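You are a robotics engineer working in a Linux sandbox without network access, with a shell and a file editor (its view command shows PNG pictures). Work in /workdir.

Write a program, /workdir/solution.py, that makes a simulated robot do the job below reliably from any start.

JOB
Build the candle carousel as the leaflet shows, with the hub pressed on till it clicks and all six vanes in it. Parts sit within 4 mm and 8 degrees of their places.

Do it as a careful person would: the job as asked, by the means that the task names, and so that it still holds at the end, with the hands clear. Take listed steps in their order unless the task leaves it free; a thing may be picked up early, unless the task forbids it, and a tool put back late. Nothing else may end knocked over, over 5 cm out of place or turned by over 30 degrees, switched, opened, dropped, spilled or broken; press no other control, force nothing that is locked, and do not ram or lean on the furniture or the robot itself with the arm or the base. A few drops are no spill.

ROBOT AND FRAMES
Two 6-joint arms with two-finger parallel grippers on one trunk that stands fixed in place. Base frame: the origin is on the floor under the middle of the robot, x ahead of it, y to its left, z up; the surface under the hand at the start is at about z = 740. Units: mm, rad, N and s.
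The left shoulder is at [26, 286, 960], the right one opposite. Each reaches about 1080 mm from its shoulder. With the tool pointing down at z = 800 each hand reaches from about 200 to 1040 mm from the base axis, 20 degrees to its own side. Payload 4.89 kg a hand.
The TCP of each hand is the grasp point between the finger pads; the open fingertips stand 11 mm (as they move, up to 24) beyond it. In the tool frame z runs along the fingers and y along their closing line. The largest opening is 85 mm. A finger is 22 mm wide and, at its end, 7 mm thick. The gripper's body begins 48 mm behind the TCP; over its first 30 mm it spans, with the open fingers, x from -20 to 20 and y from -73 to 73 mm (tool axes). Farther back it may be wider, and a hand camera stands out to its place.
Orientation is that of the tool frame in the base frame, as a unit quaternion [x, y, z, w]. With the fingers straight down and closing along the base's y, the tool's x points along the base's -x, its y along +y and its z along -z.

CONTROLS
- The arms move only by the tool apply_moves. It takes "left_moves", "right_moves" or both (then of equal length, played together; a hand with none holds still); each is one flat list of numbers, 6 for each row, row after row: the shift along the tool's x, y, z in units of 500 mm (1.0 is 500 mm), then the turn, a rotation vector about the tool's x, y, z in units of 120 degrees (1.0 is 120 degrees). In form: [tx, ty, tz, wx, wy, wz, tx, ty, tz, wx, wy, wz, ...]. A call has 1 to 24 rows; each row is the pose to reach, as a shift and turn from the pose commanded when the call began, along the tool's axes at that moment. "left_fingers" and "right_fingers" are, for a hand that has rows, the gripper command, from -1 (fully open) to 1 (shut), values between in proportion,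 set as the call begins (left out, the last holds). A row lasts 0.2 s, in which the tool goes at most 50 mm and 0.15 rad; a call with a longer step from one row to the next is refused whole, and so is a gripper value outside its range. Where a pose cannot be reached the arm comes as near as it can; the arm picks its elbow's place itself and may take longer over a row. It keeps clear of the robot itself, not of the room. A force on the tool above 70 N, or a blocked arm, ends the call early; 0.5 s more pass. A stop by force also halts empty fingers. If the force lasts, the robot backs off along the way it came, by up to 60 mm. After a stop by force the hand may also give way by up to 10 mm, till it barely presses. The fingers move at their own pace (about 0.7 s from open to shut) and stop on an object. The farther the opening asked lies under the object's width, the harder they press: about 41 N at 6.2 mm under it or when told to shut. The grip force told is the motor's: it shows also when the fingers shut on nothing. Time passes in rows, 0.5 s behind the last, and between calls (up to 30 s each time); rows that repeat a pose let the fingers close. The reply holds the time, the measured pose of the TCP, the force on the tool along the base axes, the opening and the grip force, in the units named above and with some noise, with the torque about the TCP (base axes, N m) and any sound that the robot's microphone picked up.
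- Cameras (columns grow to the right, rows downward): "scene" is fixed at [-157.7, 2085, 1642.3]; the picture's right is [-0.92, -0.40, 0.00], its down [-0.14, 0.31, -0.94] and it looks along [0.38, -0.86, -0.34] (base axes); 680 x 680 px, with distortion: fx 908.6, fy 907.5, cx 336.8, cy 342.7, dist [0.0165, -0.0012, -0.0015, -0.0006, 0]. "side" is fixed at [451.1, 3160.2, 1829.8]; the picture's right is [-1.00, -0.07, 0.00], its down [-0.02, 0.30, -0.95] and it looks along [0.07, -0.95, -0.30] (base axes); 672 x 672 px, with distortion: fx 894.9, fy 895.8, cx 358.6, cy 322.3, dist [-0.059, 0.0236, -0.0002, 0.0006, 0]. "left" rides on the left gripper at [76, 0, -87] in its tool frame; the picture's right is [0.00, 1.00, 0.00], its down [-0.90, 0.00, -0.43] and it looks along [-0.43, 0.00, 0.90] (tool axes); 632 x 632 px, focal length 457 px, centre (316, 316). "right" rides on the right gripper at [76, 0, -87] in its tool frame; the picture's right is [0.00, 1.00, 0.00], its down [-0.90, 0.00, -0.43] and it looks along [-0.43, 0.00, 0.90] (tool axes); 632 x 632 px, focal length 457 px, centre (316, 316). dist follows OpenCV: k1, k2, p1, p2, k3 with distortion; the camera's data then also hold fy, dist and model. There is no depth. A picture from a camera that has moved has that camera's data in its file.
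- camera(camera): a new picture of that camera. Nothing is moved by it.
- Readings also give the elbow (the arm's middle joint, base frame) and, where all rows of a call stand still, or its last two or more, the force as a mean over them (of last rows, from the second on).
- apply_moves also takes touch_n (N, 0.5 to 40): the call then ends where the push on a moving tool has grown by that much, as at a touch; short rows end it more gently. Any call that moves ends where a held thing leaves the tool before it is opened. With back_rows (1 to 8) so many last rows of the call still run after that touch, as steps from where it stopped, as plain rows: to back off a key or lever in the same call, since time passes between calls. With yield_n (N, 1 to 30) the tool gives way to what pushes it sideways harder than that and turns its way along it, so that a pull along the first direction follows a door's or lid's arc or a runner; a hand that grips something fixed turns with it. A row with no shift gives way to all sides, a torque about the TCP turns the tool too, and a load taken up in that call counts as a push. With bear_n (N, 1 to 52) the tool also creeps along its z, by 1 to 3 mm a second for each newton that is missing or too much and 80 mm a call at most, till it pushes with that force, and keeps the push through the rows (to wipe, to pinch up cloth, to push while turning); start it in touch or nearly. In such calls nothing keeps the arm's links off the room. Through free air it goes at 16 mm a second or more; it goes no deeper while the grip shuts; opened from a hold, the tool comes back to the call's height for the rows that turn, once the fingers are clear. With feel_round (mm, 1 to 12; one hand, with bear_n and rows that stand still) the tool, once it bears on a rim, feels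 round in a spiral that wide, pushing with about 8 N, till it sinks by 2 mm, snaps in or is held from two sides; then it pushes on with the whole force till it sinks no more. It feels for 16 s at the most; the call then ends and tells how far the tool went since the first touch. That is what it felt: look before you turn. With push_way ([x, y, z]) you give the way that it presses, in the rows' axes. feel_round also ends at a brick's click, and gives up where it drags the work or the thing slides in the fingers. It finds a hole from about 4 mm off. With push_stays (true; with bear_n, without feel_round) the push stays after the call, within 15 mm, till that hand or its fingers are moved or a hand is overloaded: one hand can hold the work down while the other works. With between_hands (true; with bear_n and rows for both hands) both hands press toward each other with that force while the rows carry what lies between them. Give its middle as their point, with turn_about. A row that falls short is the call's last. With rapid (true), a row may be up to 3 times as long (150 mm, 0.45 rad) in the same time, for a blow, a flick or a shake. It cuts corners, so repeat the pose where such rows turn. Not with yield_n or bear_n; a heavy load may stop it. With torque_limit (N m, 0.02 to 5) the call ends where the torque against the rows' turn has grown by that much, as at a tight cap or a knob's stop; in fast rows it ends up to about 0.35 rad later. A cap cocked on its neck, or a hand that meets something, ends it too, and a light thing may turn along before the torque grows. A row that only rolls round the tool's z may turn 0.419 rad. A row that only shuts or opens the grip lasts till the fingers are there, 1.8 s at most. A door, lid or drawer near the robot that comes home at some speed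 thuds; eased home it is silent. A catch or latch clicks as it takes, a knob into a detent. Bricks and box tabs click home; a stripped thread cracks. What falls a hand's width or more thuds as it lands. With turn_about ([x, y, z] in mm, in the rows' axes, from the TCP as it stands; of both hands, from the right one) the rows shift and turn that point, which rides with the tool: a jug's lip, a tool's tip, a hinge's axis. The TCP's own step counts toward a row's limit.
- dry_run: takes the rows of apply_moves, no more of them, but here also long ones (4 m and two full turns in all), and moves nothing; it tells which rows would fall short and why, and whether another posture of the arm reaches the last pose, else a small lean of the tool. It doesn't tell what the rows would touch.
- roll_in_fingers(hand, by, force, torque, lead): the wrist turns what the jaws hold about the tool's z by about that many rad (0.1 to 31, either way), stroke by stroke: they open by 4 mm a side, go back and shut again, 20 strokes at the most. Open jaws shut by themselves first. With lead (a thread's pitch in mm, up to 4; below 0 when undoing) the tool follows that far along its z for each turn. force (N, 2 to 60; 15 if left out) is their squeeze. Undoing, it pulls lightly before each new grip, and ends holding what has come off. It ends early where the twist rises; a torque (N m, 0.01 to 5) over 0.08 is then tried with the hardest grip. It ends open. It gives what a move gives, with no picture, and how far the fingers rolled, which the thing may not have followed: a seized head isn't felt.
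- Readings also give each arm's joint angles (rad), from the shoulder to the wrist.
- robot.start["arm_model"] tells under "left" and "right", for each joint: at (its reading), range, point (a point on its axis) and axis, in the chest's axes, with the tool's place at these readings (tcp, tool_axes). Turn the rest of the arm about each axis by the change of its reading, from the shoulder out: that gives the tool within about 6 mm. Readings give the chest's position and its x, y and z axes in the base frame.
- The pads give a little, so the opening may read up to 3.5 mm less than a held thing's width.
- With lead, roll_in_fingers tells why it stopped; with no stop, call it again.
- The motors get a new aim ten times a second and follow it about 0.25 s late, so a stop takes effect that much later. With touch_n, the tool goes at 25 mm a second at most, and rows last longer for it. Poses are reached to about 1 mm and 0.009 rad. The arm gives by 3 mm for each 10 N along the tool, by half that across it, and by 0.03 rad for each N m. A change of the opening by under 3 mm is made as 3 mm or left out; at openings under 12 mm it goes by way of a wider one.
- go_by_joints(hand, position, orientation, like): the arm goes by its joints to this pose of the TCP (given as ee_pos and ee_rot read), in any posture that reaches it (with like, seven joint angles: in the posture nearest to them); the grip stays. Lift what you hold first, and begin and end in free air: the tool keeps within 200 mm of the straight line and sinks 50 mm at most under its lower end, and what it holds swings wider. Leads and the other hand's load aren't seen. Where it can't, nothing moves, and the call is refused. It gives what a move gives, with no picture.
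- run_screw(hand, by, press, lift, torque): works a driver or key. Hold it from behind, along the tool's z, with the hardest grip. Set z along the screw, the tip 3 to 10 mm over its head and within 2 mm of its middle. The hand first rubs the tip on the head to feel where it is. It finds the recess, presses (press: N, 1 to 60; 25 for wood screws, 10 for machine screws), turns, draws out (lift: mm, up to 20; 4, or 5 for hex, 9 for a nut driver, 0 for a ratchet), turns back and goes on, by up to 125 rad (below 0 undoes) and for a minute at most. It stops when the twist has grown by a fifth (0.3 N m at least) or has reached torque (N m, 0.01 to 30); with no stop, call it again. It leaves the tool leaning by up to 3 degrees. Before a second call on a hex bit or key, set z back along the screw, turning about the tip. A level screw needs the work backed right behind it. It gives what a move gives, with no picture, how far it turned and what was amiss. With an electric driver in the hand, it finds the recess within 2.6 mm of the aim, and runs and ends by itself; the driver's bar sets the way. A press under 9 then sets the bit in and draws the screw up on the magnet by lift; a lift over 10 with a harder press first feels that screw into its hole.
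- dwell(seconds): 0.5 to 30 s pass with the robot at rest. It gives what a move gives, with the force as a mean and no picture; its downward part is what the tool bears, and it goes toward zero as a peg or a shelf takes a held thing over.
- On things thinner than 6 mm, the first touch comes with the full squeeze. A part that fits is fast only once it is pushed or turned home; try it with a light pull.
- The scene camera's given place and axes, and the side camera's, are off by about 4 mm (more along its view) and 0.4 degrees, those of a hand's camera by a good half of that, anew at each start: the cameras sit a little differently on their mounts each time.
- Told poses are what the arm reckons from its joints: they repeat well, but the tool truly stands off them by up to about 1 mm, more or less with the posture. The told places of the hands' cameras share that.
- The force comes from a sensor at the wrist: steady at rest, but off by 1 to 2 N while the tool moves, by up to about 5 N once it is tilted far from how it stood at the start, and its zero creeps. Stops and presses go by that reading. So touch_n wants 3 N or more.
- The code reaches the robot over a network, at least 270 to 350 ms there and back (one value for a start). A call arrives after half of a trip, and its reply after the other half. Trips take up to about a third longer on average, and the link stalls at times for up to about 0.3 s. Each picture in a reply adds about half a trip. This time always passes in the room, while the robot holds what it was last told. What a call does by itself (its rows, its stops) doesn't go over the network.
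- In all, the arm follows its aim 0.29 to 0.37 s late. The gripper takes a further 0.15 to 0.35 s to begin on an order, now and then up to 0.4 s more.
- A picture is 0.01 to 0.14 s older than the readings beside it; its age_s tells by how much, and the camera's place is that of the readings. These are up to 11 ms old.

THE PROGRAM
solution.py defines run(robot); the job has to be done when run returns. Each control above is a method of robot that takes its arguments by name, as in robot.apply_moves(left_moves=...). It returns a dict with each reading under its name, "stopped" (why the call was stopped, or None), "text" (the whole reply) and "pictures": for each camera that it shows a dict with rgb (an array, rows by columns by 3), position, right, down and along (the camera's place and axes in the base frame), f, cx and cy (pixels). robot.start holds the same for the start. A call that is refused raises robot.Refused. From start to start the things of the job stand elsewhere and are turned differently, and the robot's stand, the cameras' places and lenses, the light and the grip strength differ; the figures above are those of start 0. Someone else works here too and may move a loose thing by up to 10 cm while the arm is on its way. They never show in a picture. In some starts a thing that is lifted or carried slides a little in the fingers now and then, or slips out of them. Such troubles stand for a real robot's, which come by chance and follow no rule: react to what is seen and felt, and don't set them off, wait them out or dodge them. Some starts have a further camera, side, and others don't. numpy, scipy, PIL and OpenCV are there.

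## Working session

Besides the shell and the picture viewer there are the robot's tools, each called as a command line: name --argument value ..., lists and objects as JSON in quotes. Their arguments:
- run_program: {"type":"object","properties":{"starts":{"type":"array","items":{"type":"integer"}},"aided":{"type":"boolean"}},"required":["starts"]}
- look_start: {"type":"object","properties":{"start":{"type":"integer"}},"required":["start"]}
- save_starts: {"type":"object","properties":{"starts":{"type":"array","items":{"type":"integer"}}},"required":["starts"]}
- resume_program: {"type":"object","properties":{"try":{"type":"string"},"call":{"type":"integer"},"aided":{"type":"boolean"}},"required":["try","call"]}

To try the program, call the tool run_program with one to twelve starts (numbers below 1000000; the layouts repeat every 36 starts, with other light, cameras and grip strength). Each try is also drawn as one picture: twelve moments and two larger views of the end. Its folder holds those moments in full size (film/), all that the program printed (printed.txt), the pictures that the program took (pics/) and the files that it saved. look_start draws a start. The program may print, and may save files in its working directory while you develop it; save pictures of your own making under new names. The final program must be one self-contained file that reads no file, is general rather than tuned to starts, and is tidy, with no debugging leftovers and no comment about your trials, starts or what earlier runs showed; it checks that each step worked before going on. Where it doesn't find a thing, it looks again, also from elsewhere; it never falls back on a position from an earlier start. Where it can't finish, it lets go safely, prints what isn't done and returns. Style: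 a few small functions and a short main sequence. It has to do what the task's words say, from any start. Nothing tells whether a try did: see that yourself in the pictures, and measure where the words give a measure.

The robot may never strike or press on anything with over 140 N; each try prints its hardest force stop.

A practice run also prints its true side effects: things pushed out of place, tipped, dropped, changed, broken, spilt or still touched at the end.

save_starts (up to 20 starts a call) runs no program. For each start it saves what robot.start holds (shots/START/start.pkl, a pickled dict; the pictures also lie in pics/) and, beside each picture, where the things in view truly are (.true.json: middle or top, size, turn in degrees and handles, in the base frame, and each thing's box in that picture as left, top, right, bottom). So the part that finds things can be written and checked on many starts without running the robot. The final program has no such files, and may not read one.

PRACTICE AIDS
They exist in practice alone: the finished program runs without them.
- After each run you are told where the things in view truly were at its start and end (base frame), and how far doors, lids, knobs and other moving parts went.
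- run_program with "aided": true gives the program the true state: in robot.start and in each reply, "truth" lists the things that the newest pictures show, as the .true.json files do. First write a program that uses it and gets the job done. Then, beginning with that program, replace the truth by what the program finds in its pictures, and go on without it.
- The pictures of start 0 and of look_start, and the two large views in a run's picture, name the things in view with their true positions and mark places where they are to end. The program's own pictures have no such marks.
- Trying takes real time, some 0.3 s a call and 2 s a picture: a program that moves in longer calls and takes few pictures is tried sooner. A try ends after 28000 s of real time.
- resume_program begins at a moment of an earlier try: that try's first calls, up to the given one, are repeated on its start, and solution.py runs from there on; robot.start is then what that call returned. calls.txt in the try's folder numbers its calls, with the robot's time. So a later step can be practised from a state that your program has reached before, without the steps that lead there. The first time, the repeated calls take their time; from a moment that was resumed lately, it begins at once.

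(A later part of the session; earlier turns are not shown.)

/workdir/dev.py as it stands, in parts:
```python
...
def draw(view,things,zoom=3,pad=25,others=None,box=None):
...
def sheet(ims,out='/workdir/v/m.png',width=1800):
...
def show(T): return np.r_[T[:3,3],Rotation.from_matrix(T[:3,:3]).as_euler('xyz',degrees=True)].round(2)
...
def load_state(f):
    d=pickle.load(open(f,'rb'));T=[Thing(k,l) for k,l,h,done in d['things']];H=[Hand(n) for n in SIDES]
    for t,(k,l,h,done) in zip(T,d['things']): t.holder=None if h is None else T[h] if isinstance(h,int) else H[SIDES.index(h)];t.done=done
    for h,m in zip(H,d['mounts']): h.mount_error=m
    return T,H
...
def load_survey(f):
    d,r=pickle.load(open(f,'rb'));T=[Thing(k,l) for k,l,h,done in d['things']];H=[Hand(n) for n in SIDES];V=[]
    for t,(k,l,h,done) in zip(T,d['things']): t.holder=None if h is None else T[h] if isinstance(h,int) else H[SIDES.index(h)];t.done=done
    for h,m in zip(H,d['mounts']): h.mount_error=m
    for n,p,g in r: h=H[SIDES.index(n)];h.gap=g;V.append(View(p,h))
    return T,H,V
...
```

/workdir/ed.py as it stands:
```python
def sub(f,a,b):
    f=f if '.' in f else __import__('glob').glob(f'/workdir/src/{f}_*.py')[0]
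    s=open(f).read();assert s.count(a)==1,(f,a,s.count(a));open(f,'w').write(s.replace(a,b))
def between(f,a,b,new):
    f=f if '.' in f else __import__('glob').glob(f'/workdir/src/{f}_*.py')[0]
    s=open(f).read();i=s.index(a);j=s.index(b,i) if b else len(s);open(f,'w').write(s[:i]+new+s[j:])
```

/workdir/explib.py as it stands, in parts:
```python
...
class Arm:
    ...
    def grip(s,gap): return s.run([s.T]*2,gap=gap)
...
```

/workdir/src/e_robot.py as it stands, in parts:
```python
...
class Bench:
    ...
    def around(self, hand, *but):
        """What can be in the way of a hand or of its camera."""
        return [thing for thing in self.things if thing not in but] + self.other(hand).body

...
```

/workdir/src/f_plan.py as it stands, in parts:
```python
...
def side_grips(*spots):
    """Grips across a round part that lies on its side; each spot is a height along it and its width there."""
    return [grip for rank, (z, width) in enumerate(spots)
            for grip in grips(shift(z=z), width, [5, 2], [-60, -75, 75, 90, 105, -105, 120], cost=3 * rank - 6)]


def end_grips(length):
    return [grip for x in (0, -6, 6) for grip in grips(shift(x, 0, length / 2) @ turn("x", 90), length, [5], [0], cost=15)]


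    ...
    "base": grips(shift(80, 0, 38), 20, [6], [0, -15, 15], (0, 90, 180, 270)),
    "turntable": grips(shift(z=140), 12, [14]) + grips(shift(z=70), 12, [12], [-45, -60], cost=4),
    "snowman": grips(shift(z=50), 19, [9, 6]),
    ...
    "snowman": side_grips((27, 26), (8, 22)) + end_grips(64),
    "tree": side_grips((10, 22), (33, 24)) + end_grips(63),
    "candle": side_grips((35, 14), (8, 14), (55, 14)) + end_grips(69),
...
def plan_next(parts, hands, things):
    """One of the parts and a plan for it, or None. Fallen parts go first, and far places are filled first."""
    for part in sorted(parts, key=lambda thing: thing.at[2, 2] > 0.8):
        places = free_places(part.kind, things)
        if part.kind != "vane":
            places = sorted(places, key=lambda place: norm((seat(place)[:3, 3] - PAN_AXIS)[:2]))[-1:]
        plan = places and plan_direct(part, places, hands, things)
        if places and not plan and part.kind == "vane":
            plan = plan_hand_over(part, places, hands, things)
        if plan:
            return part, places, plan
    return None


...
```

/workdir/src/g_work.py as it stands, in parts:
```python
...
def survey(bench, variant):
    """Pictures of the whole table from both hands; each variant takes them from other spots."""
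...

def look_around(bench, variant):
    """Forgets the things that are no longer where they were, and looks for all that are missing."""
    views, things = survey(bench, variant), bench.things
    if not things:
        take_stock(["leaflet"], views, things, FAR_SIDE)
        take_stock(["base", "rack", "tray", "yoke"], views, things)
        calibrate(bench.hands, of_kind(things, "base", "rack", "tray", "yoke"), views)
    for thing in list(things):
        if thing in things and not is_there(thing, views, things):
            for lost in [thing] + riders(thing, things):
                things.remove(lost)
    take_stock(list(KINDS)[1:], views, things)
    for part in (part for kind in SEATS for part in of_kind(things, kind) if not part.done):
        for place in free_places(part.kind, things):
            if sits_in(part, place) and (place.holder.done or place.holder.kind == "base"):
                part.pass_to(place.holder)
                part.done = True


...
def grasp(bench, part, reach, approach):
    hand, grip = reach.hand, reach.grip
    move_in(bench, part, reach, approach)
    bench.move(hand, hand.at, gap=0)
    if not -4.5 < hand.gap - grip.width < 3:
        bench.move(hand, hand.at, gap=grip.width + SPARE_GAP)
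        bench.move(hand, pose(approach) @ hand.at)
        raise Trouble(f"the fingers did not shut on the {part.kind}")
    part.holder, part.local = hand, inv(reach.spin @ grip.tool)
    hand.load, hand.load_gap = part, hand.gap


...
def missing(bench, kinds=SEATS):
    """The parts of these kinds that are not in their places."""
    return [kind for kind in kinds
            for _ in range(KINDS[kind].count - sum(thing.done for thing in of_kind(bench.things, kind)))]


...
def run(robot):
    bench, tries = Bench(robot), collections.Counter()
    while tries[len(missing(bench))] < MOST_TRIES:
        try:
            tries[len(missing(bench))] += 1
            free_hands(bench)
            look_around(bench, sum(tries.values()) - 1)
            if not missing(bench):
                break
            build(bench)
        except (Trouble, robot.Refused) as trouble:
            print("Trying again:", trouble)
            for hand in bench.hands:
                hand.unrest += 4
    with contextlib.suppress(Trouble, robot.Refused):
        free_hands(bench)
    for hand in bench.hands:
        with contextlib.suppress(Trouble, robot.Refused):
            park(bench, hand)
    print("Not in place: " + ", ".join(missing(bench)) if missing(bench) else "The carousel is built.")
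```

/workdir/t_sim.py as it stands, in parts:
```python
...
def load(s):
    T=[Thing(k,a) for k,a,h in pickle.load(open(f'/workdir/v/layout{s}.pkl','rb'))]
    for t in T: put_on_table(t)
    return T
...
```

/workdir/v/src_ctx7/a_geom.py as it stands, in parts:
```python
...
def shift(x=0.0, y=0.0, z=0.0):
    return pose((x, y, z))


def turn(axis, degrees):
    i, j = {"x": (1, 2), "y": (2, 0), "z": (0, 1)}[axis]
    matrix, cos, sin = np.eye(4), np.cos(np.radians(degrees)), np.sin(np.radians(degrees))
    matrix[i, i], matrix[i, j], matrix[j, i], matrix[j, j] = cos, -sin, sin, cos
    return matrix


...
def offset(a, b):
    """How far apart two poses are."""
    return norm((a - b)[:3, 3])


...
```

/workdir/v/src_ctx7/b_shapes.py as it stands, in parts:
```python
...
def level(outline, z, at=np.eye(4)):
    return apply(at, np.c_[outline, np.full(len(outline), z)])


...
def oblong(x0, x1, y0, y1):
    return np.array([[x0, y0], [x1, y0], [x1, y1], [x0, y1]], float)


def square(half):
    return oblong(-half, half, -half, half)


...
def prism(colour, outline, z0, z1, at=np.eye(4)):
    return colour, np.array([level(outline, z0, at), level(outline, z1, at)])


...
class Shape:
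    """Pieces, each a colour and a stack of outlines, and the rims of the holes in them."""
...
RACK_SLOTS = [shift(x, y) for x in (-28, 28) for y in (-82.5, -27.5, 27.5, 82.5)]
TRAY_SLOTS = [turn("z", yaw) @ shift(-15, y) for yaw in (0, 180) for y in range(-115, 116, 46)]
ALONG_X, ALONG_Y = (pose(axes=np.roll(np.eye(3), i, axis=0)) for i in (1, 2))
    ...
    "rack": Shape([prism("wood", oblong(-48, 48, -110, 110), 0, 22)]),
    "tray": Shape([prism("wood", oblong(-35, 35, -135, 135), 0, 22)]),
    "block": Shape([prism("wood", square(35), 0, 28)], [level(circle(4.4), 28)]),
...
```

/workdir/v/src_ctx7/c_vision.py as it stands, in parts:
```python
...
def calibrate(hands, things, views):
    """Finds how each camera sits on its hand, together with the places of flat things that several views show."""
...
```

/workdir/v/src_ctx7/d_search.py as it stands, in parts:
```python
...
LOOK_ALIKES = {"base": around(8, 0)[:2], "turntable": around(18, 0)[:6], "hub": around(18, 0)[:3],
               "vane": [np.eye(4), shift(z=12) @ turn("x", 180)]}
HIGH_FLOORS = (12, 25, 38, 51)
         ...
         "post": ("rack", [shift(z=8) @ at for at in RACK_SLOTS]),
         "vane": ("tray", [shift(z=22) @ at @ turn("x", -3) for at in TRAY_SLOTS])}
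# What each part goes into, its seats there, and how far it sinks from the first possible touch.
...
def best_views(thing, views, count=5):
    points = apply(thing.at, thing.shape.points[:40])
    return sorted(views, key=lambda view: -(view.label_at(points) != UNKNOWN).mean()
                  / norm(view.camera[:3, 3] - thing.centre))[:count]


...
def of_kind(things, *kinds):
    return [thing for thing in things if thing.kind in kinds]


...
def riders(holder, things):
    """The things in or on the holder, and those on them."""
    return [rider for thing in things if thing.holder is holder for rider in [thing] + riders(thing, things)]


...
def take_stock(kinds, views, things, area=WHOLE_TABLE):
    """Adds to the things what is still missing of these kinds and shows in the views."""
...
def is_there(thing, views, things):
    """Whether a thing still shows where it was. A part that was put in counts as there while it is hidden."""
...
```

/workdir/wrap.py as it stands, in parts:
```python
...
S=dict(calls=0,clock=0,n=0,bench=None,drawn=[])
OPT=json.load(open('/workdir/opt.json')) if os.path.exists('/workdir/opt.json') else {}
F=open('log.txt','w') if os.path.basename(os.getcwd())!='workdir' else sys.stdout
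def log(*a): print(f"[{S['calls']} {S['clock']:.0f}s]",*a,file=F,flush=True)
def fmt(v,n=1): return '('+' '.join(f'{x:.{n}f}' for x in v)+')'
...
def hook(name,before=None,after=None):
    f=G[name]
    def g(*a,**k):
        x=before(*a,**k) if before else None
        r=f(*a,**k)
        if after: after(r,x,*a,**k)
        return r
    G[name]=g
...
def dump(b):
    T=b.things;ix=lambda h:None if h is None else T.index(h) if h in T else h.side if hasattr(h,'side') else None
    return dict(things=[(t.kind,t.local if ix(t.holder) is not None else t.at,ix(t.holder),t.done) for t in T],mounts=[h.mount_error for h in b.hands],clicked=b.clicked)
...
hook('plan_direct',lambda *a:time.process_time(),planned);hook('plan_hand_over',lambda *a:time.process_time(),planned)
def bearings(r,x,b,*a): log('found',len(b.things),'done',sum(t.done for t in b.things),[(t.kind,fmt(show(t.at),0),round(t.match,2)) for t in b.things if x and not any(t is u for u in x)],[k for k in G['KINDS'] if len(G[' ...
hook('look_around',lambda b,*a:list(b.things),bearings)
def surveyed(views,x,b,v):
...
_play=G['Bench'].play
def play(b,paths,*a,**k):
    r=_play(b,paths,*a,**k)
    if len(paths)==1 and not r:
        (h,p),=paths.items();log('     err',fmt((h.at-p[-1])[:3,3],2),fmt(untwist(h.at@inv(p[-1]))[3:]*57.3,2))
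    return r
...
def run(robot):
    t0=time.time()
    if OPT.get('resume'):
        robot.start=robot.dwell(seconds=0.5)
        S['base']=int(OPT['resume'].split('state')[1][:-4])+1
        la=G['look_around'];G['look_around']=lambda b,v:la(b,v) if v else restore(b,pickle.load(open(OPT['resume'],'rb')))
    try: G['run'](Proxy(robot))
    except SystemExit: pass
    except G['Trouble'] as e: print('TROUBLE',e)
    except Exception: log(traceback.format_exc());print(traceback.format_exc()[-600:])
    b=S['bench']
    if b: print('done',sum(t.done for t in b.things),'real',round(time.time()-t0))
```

View /workdir/v/m.png

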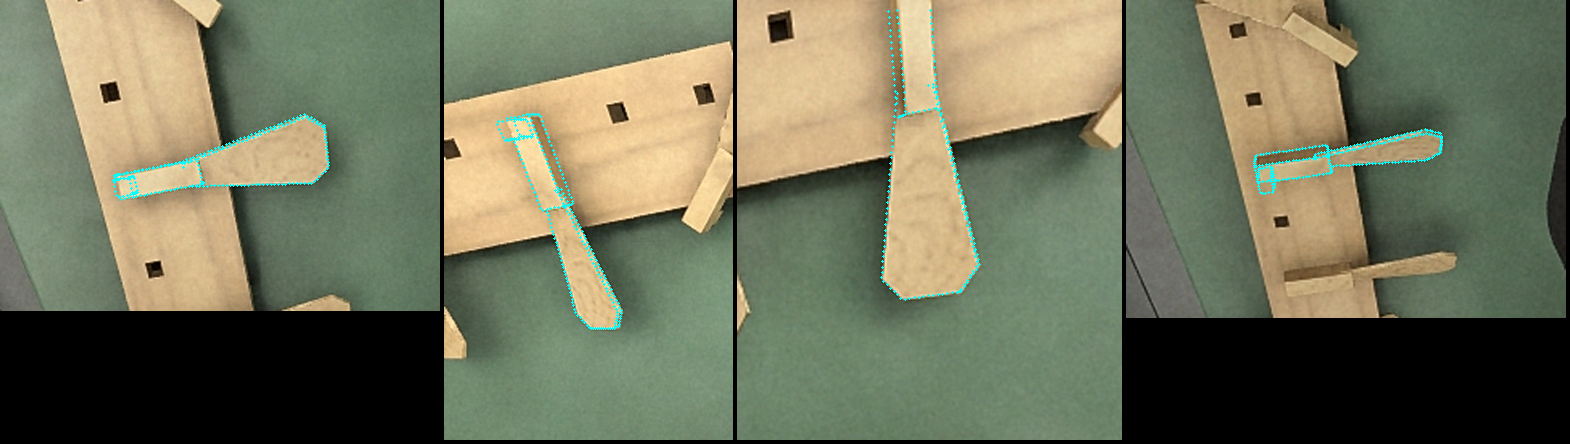

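```bash
cd /workdir && ls runs/020_start66/survey*; grep found runs/020_start66/log.txt | head -1 | sed 's/np.float64//g' | cut -c1-1500; python3 - <<'E'
from dev import *
f=sorted(glob.glob('runs/020_start66/survey*.pkl'),key=lambda f:int(f.split('survey')[1][:-4]))[0]
_,_,V=load_survey(f)
T,H=load_state(sorted(glob.glob('runs/020_start66/state*.pkl'),key=lambda f:int(f.split('state')[1][:-4]))[0])
for v in V: v.hand=H[v.hand.side=='right']
p,=of_kind(T,'tray');print(show(p.at))
sheet([draw(v,[p],590,40,others=[]) for v in best_views(p,V,3)])
E
cat t_find.py
```

```text
runs/020_start66/survey19.pkl
runs/020_start66/survey382.pkl
runs/020_start66/survey409.pkl
runs/020_start66/survey436.pkl
runs/020_start66/survey462.pkl
runs/020_start66/survey488.pkl
runs/020_start66/survey515.pkl
[19 24s] found 24 done 0 [] ['vane'] (-0.9 3.2 -2.7 -2.8 2.8 1.1) (-1.5 -0.6 -1.9 -2.3 -0.6 -2.9)
[643.18 234.87 740.21  -0.18   1.09  -4.6 ]
"""t_find.py S|survey.pkl ...: the first look-around, offline"""
from dev import *
import sys,re,warnings;warnings.simplefilter('ignore')
def tid(t,T):
    c=[u for u in T if u['kind']==t.kind]
    if not c: return None
    u=min(c,key=lambda u:norm(u['centre']-t.centre));d=t.centre-u['centre']
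    return (round(norm(d),1),round(angle(t.at[:3,2],UP)-u['tilt'])) if norm(d)<30 or t.kind!='vane' else None
def one(a):
    if a.isdigit(): s=int(a);H,V=survey_views(s)
    else: s=int(re.findall(r'start(\d+)',a)[0]);_,H,V=load_survey(a if a.endswith('pkl') else f'runs/{a}/survey19.pkl')
    T=truth(s);t0=time.process_time()
    class B: hands=H;things=[]
    import dev;dev.survey=lambda *a:V;look_around(B,0);things=B.things
    lo={k:min(t.match for t in of_kind(things,k)) for k in KINDS if of_kind(things,k)}
    print(f'{a} {time.process_time()-t0:.0f}s n={len(things)}',' '.join(f'{k[:3]}{q*100:.0f}' for k,q in lo.items() if q<KINDS[k].least+.12),*[f'{t.kind[:3]}!{tid(t,T)}' for t in things if tid(t,T) and (tid(t,T)[0]>3 or abs(tid(t,T)[1])>3)],
      *[f'MISSING {k}' for k in KINDS if lacking(k,things)],flush=True)
    return H,V,things
if __name__=='__main__':
    for s in sys.argv[1:]: H,V,things=one(s)
```

View /workdir/v/m.png

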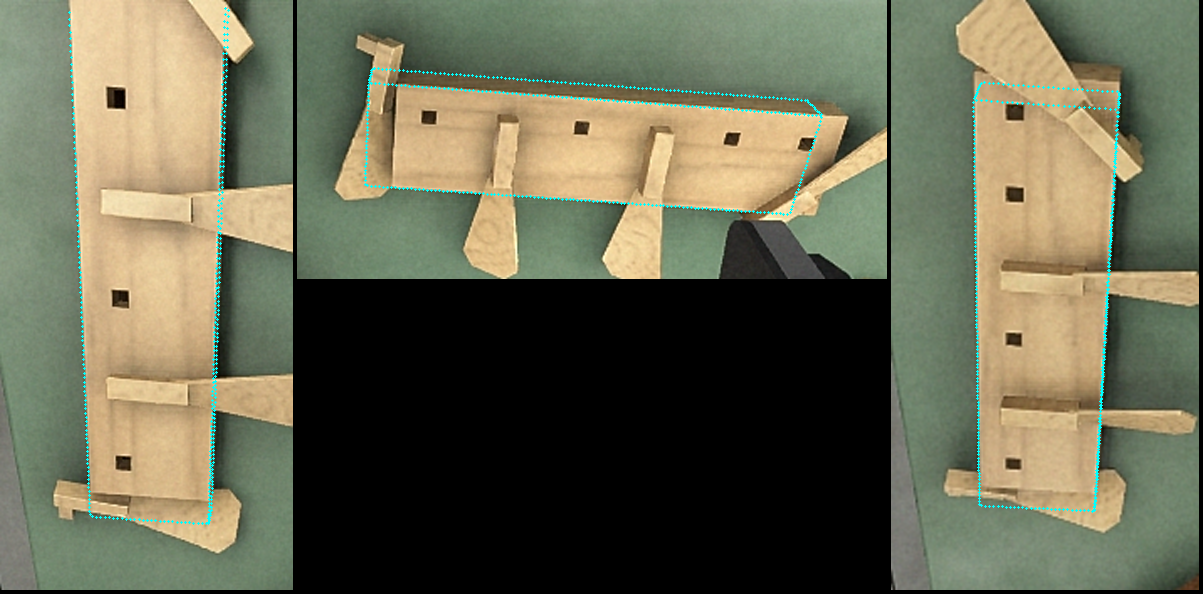

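```bash
cd /workdir && python3 - <<'E'
from ed import *
sub('b','''TRAY_SLOTS = [turn("z", yaw) @ shift(-15, y) for yaw in (0, 180) for y in range(-115, 116, 46)]''','''TRAY_SLOTS = [shift(-15, y) for y in range(-115, 116, 46)]''')
sub('b','''    "tray": Shape([prism("wood", oblong(-35, 35, -135, 135), 0, 22)]),''','''    "tray": Shape([prism("wood", oblong(-35, 35, -135, 135), 0, 22)], [level(square(4.4), 22, at) for at in TRAY_SLOTS]),''')
sub('d','''               "vane": [np.eye(4), shift(z=12) @ turn("x", 180)]}''','''               "vane": [np.eye(4), shift(z=12) @ turn("x", 180)],
               "rack": [shift(y=y) for y in range(-21, 22, 7)],
               "tray": [shift(y=y) @ at for y in range(-21, 22, 7) for at in around(2, 0)]}''')
sub('d','''[shift(z=22) @ at @ turn("x", -3) for at in TRAY_SLOTS])}''','''[side @ at @ turn("x", -3) for side in (shift(z=22), shift(z=22) @ turn("z", 180)) for at in TRAY_SLOTS])}''')
E
cat > t_tmp.py <<'E'
from dev import *
import sys,re,warnings;warnings.simplefilter('ignore')
for f in sys.argv[1:]:
    _,H,V=load_survey(f+'/survey19.pkl');t0=time.process_time()
    T0,_=load_state(sorted(glob.glob(f+'/state*.pkl'),key=lambda f:int(f.split('state')[1][:-4]))[0])
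    things=[]
    take_stock(["leaflet"], V, things, FAR_SIDE);take_stock(["base", "rack", "tray", "yoke"], V, things)
    m0=[round(t.match,2) for t in of_kind(things,'rack','tray')]
    calibrate(H, of_kind(things, "base", "rack", "tray", "yoke"), V)
    for t in things: is_there(t,V,things)
    o=[]
    for k in ('rack','tray'):
        a,=of_kind(things,k);b,=of_kind(T0,k);o.append(f'{k} {a.match:.2f} d{offset(a.at,b.at):.1f} yaw {show(a.at)[5]:.0f}')
    print(f[5:],m0,*o,f'{time.process_time()-t0:.0f}s',flush=True)
E
export OMP_NUM_THREADS=1 OPENBLAS_NUM_THREADS=1
(python3 t_tmp.py runs/020_* runs/018_start4[1-5] > v/a.txt 2>&1 &); python3 t_tmp.py runs/019_* runs/018_start4[79] runs/018_start5* > v/b.txt 2>&1; sleep 5; cat v/a.txt v/b.txt | sed 's/np.float64//g'
```

```text
020_start60 [(0.43), (0.35)] rack 0.67 d0.0 yaw 9 tray 0.62 d0.0 yaw 0 7s
020_start61 [(0.44), (0.46)] rack 0.75 d0.0 yaw -1 tray 0.70 d0.1 yaw 8 8s
020_start62 [(0.54), (0.48)] rack 0.57 d0.0 yaw 8 tray 0.64 d0.1 yaw 11 7s
020_start63 [(0.36), (0.58)] rack 0.69 d0.0 yaw -5 tray 0.69 d0.1 yaw -0 8s
020_start64 [(0.62), (0.71)] rack 0.68 d0.0 yaw -13 tray 0.76 d0.0 yaw 1 7s
020_start65 [(0.43), (0.57)] rack 0.70 d0.0 yaw -24 tray 0.66 d0.0 yaw -6 9s
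020_start66 [(0.39), (0.28)] rack 0.66 d0.0 yaw 5 tray 0.64 d15.6 yaw -5 9s
020_start67 [(0.35), (0.57)] rack 0.55 d0.0 yaw -4 tray 0.66 d0.1 yaw -1 7s
020_start68 [(0.52), (0.51)] rack 0.76 d0.0 yaw 0 tray 0.64 d0.1 yaw 0 7s
020_start69 [(0.53), (0.59)] rack 0.69 d0.0 yaw -9 tray 0.77 d0.1 yaw 0 8s
020_start71 [(0.43), (0.51)] rack 0.64 d0.0 yaw -0 tray 0.70 d0.1 yaw -4 8s
020_start91 [(0.47), (0.46)] rack 0.67 d0.0 yaw 1 tray 0.74 d0.1 yaw -5 8s
018_start41 [(0.4), (0.4)] rack 0.65 d0.0 yaw 2 tray 0.72 d0.0 yaw -6 8s
018_start42 [(0.54), (0.36)] rack 0.69 d0.0 yaw 0 tray 0.74 d0.0 yaw 6 8s
018_start43 [(0.43), (0.61)] rack 0.70 d0.0 yaw -0 tray 0.69 d0.0 yaw -0 7s
018_start44 [(0.3), (0.4)] rack 0.63 d0.0 yaw -0 tray 0.71 d0.0 yaw 0 6s
018_start45 [(0.58), (0.56)] rack 0.76 d0.0 yaw 2 tray 0.67 d0.1 yaw 0 6s
019_start37 [(0.61), (0.48)] rack 0.68 d0.0 yaw -5 tray 0.65 d0.2 yaw -0 7s
019_start38 [(0.48), (0.55)] rack 0.64 d0.0 yaw -11 tray 0.75 d0.1 yaw -2 7s
019_start39 [(0.37), (0.45)] rack 0.65 d0.0 yaw 17 tray 0.63 d0.0 yaw 3 7s
019_start40 [(0.6), (0.62)] rack 0.64 d0.0 yaw 19 tray 0.80 d0.0 yaw 0 8s
019_start48 [(0.54), (0.48)] rack 0.60 d0.0 yaw 12 tray 0.75 d0.0 yaw -2 8s
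019_start54 [(0.53), (0.59)] rack 0.61 d0.0 yaw 13 tray 0.74 d0.0 yaw 1 7s
019_start55 [(0.41), (0.69)] rack 0.63 d0.0 yaw 1 tray 0.71 d0.1 yaw -5 8s
019_start57 [(0.46), (0.52)] rack 0.73 d0.0 yaw -3 tray 0.71 d0.0 yaw -0 8s
019_start58 [(0.39), (0.56)] rack 0.59 d0.0 yaw 13 tray 0.70 d0.0 yaw 0 7s
019_start59 [(0.44), (0.35)] rack 0.65 d0.0 yaw -2 tray 0.63 d0.0 yaw -0 8s
019_start72 [(0.44), (0.47)] rack 0.67 d0.0 yaw -27 tray 0.73 d0.0 yaw 1 7s
019_start78 [(0.39), (0.57)] rack 0.70 d0.0 yaw 0 tray 0.75 d0.0 yaw 6 7s
018_start47 [(0.56), (0.37)] rack 0.72 d0.0 yaw 8 tray 0.72 d0.1 yaw -8 8s
018_start49 [(0.34), (0.51)] rack 0.57 d0.0 yaw -7 tray 0.66 d0.0 yaw 4 8s
018_start50 [(0.4), (0.45)] rack 0.75 d0.0 yaw -6 tray 0.59 d0.1 yaw 0 8s
018_start51 [(0.42), (0.6)] rack 0.65 d0.0 yaw 12 tray 0.74 d0.0 yaw -1 7s
018_start52 [(0.55), (0.57)] rack 0.68 d0.0 yaw -17 tray 0.59 d0.1 yaw 0 7s
018_start53 [(0.56), (0.5)] rack 0.64 d0.0 yaw 24 tray 0.66 d0.1 yaw 0 7s
```

```bash
cd /workdir && python3 - <<'E'
from ed import *
sub('d','''[side @ at @ turn("x", -3) for side in (shift(z=22), shift(z=22) @ turn("z", 180)) for at in TRAY_SLOTS])}''','''[shift(z=22) @ at @ turn("x", -3) for at in TRAY_SLOTS])}''')
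between('g','def look_around','    take_stock(list(KINDS)[1:]','''def look_around(bench, variant, afresh=False):
    """Forgets the things that are no longer where they were, or all loose ones, and looks for those that are missing."""
    views, things = survey(bench, variant), bench.things
    if not things:
        take_stock(["leaflet"], views, things, FAR_SIDE)
        landmarks = list(things)
        take_stock(["base", "rack", "tray", "yoke"], views, landmarks)
        calibrate(bench.hands, landmarks[len(things):], views)
    for thing in list(things):
        doubted = afresh and not thing.done and thing.kind not in ("leaflet", "base")
        if thing in things and (doubted or not is_there(thing, views, things)):
            for lost in [thing] + riders(thing, things):
                things.remove(lost)
''')
sub('g','''            look_around(bench, sum(tries.values()) - 1)
''','''            look_around(bench, sum(tries.values()) - 1, afresh=tries[len(missing(bench))] in (3, 5))
''')
sub('g','''    if not -4.5 < hand.gap - grip.width < 3:''','''    if not -4.5 < hand.gap - grip.width < min(3 + hand.unrest / 2, 8):''')
sub('f','''    "tree": side_grips((10, 22), (33, 24)) + end_grips(63),''','''    "tree": side_grips((10, 26), (33, 26)) + end_grips(63),''')
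sub('f','''    for part in sorted(parts, key=lambda thing: thing.at[2, 2] > 0.8):''','''    for part in sorted(parts, key=lambda thing: (thing.at[2, 2] > 0.8) + hands[0].unrest * random.random()):''')
sub('wrap.py','''G['look_around']=lambda b,v:la(b,v) if v''','''G['look_around']=lambda b,v,**k:la(b,v,**k) if v''')
sub('wrap.py','''def bearings(r,x,b,*a):''','''def bearings(r,x,b,*a,**k):''')
sub('wrap.py','''hook('look_around',lambda b,*a:list(b.things),bearings)''','''hook('look_around',lambda b,*a,**k:list(b.things),bearings)''')
sub('wrap.py','''round(t.match,2)) for t''','''round(float(t.match),2)) for t''')
E
export OMP_NUM_THREADS=1 OPENBLAS_NUM_THREADS=1
(python3 t_find.py $(ls runs | grep 020_) > v/a.txt 2>&1 &); python3 t_find.py $(ls runs | grep 019_) > v/b.txt 2>&1; sleep 15; cat v/a.txt v/b.txt | sed 's/np.float64//g'
```

```text
020_start60 27s n=25 
020_start61 33s n=25 
020_start62 33s n=25 
020_start63 39s n=25 
020_start64 34s n=25 
020_start65 30s n=24  MISSING block
020_start66 39s n=25 
020_start67 34s n=25 
020_start68 33s n=25 
020_start69 37s n=24  MISSING block
020_start71 31s n=25 
020_start91 32s n=25 
019_start37 36s n=25 
019_start38 35s n=25 
019_start39 34s n=25 
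019_start40 36s n=24  MISSING block
019_start48 34s n=24  MISSING block
019_start54 31s n=24  MISSING block
019_start55 35s n=25 
019_start57 35s n=24  MISSING block
019_start58 34s n=25  sno!((3.1), 0)
019_start59 33s n=25 
019_start72 33s n=25 
019_start78 27s n=25 
```

```bash
cd /workdir && python3 - <<'E'
from ed import *
sub('wrap.py','''def play(b,paths,*a,**k):
    r=_play(b,paths,*a,**k)''','''DROPS=[tuple(d) for d in OPT.get('drops',{}).get(os.getcwd().split('start')[-1],[])];PICKS={}
def picked(r,x,b,part,reach):
    PICKS[part.kind]=PICKS.get(part.kind,0)+1
    S['drop']=next((d for d in DROPS if d[:2]==(part.kind,PICKS[part.kind])),None)
hook('pick_up',None,picked)
def play(b,paths,*a,**k):
    if S.get('drop') and len(paths)==1 and next(iter(paths)).load:
        (h,p),=paths.items();n=min(S.pop('drop')[2],len(p)-1)
        if n: _play(b,{h:p[:n]},*a,**k)
        log('== TEST DROP',h.load.kind,fmt(show(h.load.at)))
        _play(b,{h:[h.at]},gap=h.gap+5);_play(b,{h:[h.at]},gap=0)
        paths={h:p[n:]}
    r=_play(b,paths,*a,**k)''')
import json
D={100:[['tree',1,0],['candle',2,0]],
101:[['snowman',1,0],['post',1,0]],
102:[['tree',2,2],['hub',1,0]],
103:[['turntable',1,3],['candle',1,3]],
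104:[['snowman',1,3],['post',3,3]],
105:[['candle',4,0],['hub',1,4]],
106:[['post',4,0],['yoke',1,4]],
107:[['tree',1,4],['post',2,5]],
108:[['turntable',1,0],['candle',3,5]],
109:[['snowman',1,1],['hub',1,2]],
110:[['candle',1,0],['post',2,0]],
127:[['tree',1,0],['tree',3,1]]}
json.dump(dict(troubles=16,stop='vane',drops={str(k):v for k,v in D.items()}),open('opt.json','w'))
E
python3 -c "import wrap"; cat opt.json | cut -c1-200
```

```text
{"troubles": 16, "stop": "vane", "drops": {"100": [["tree", 1, 0], ["candle", 2, 0]], "101": [["snowman", 1, 0], ["post", 1, 0]], "102": [["tree", 2, 2], ["hub", 1, 0]], "103": [["turntable", 1, 3], [
```

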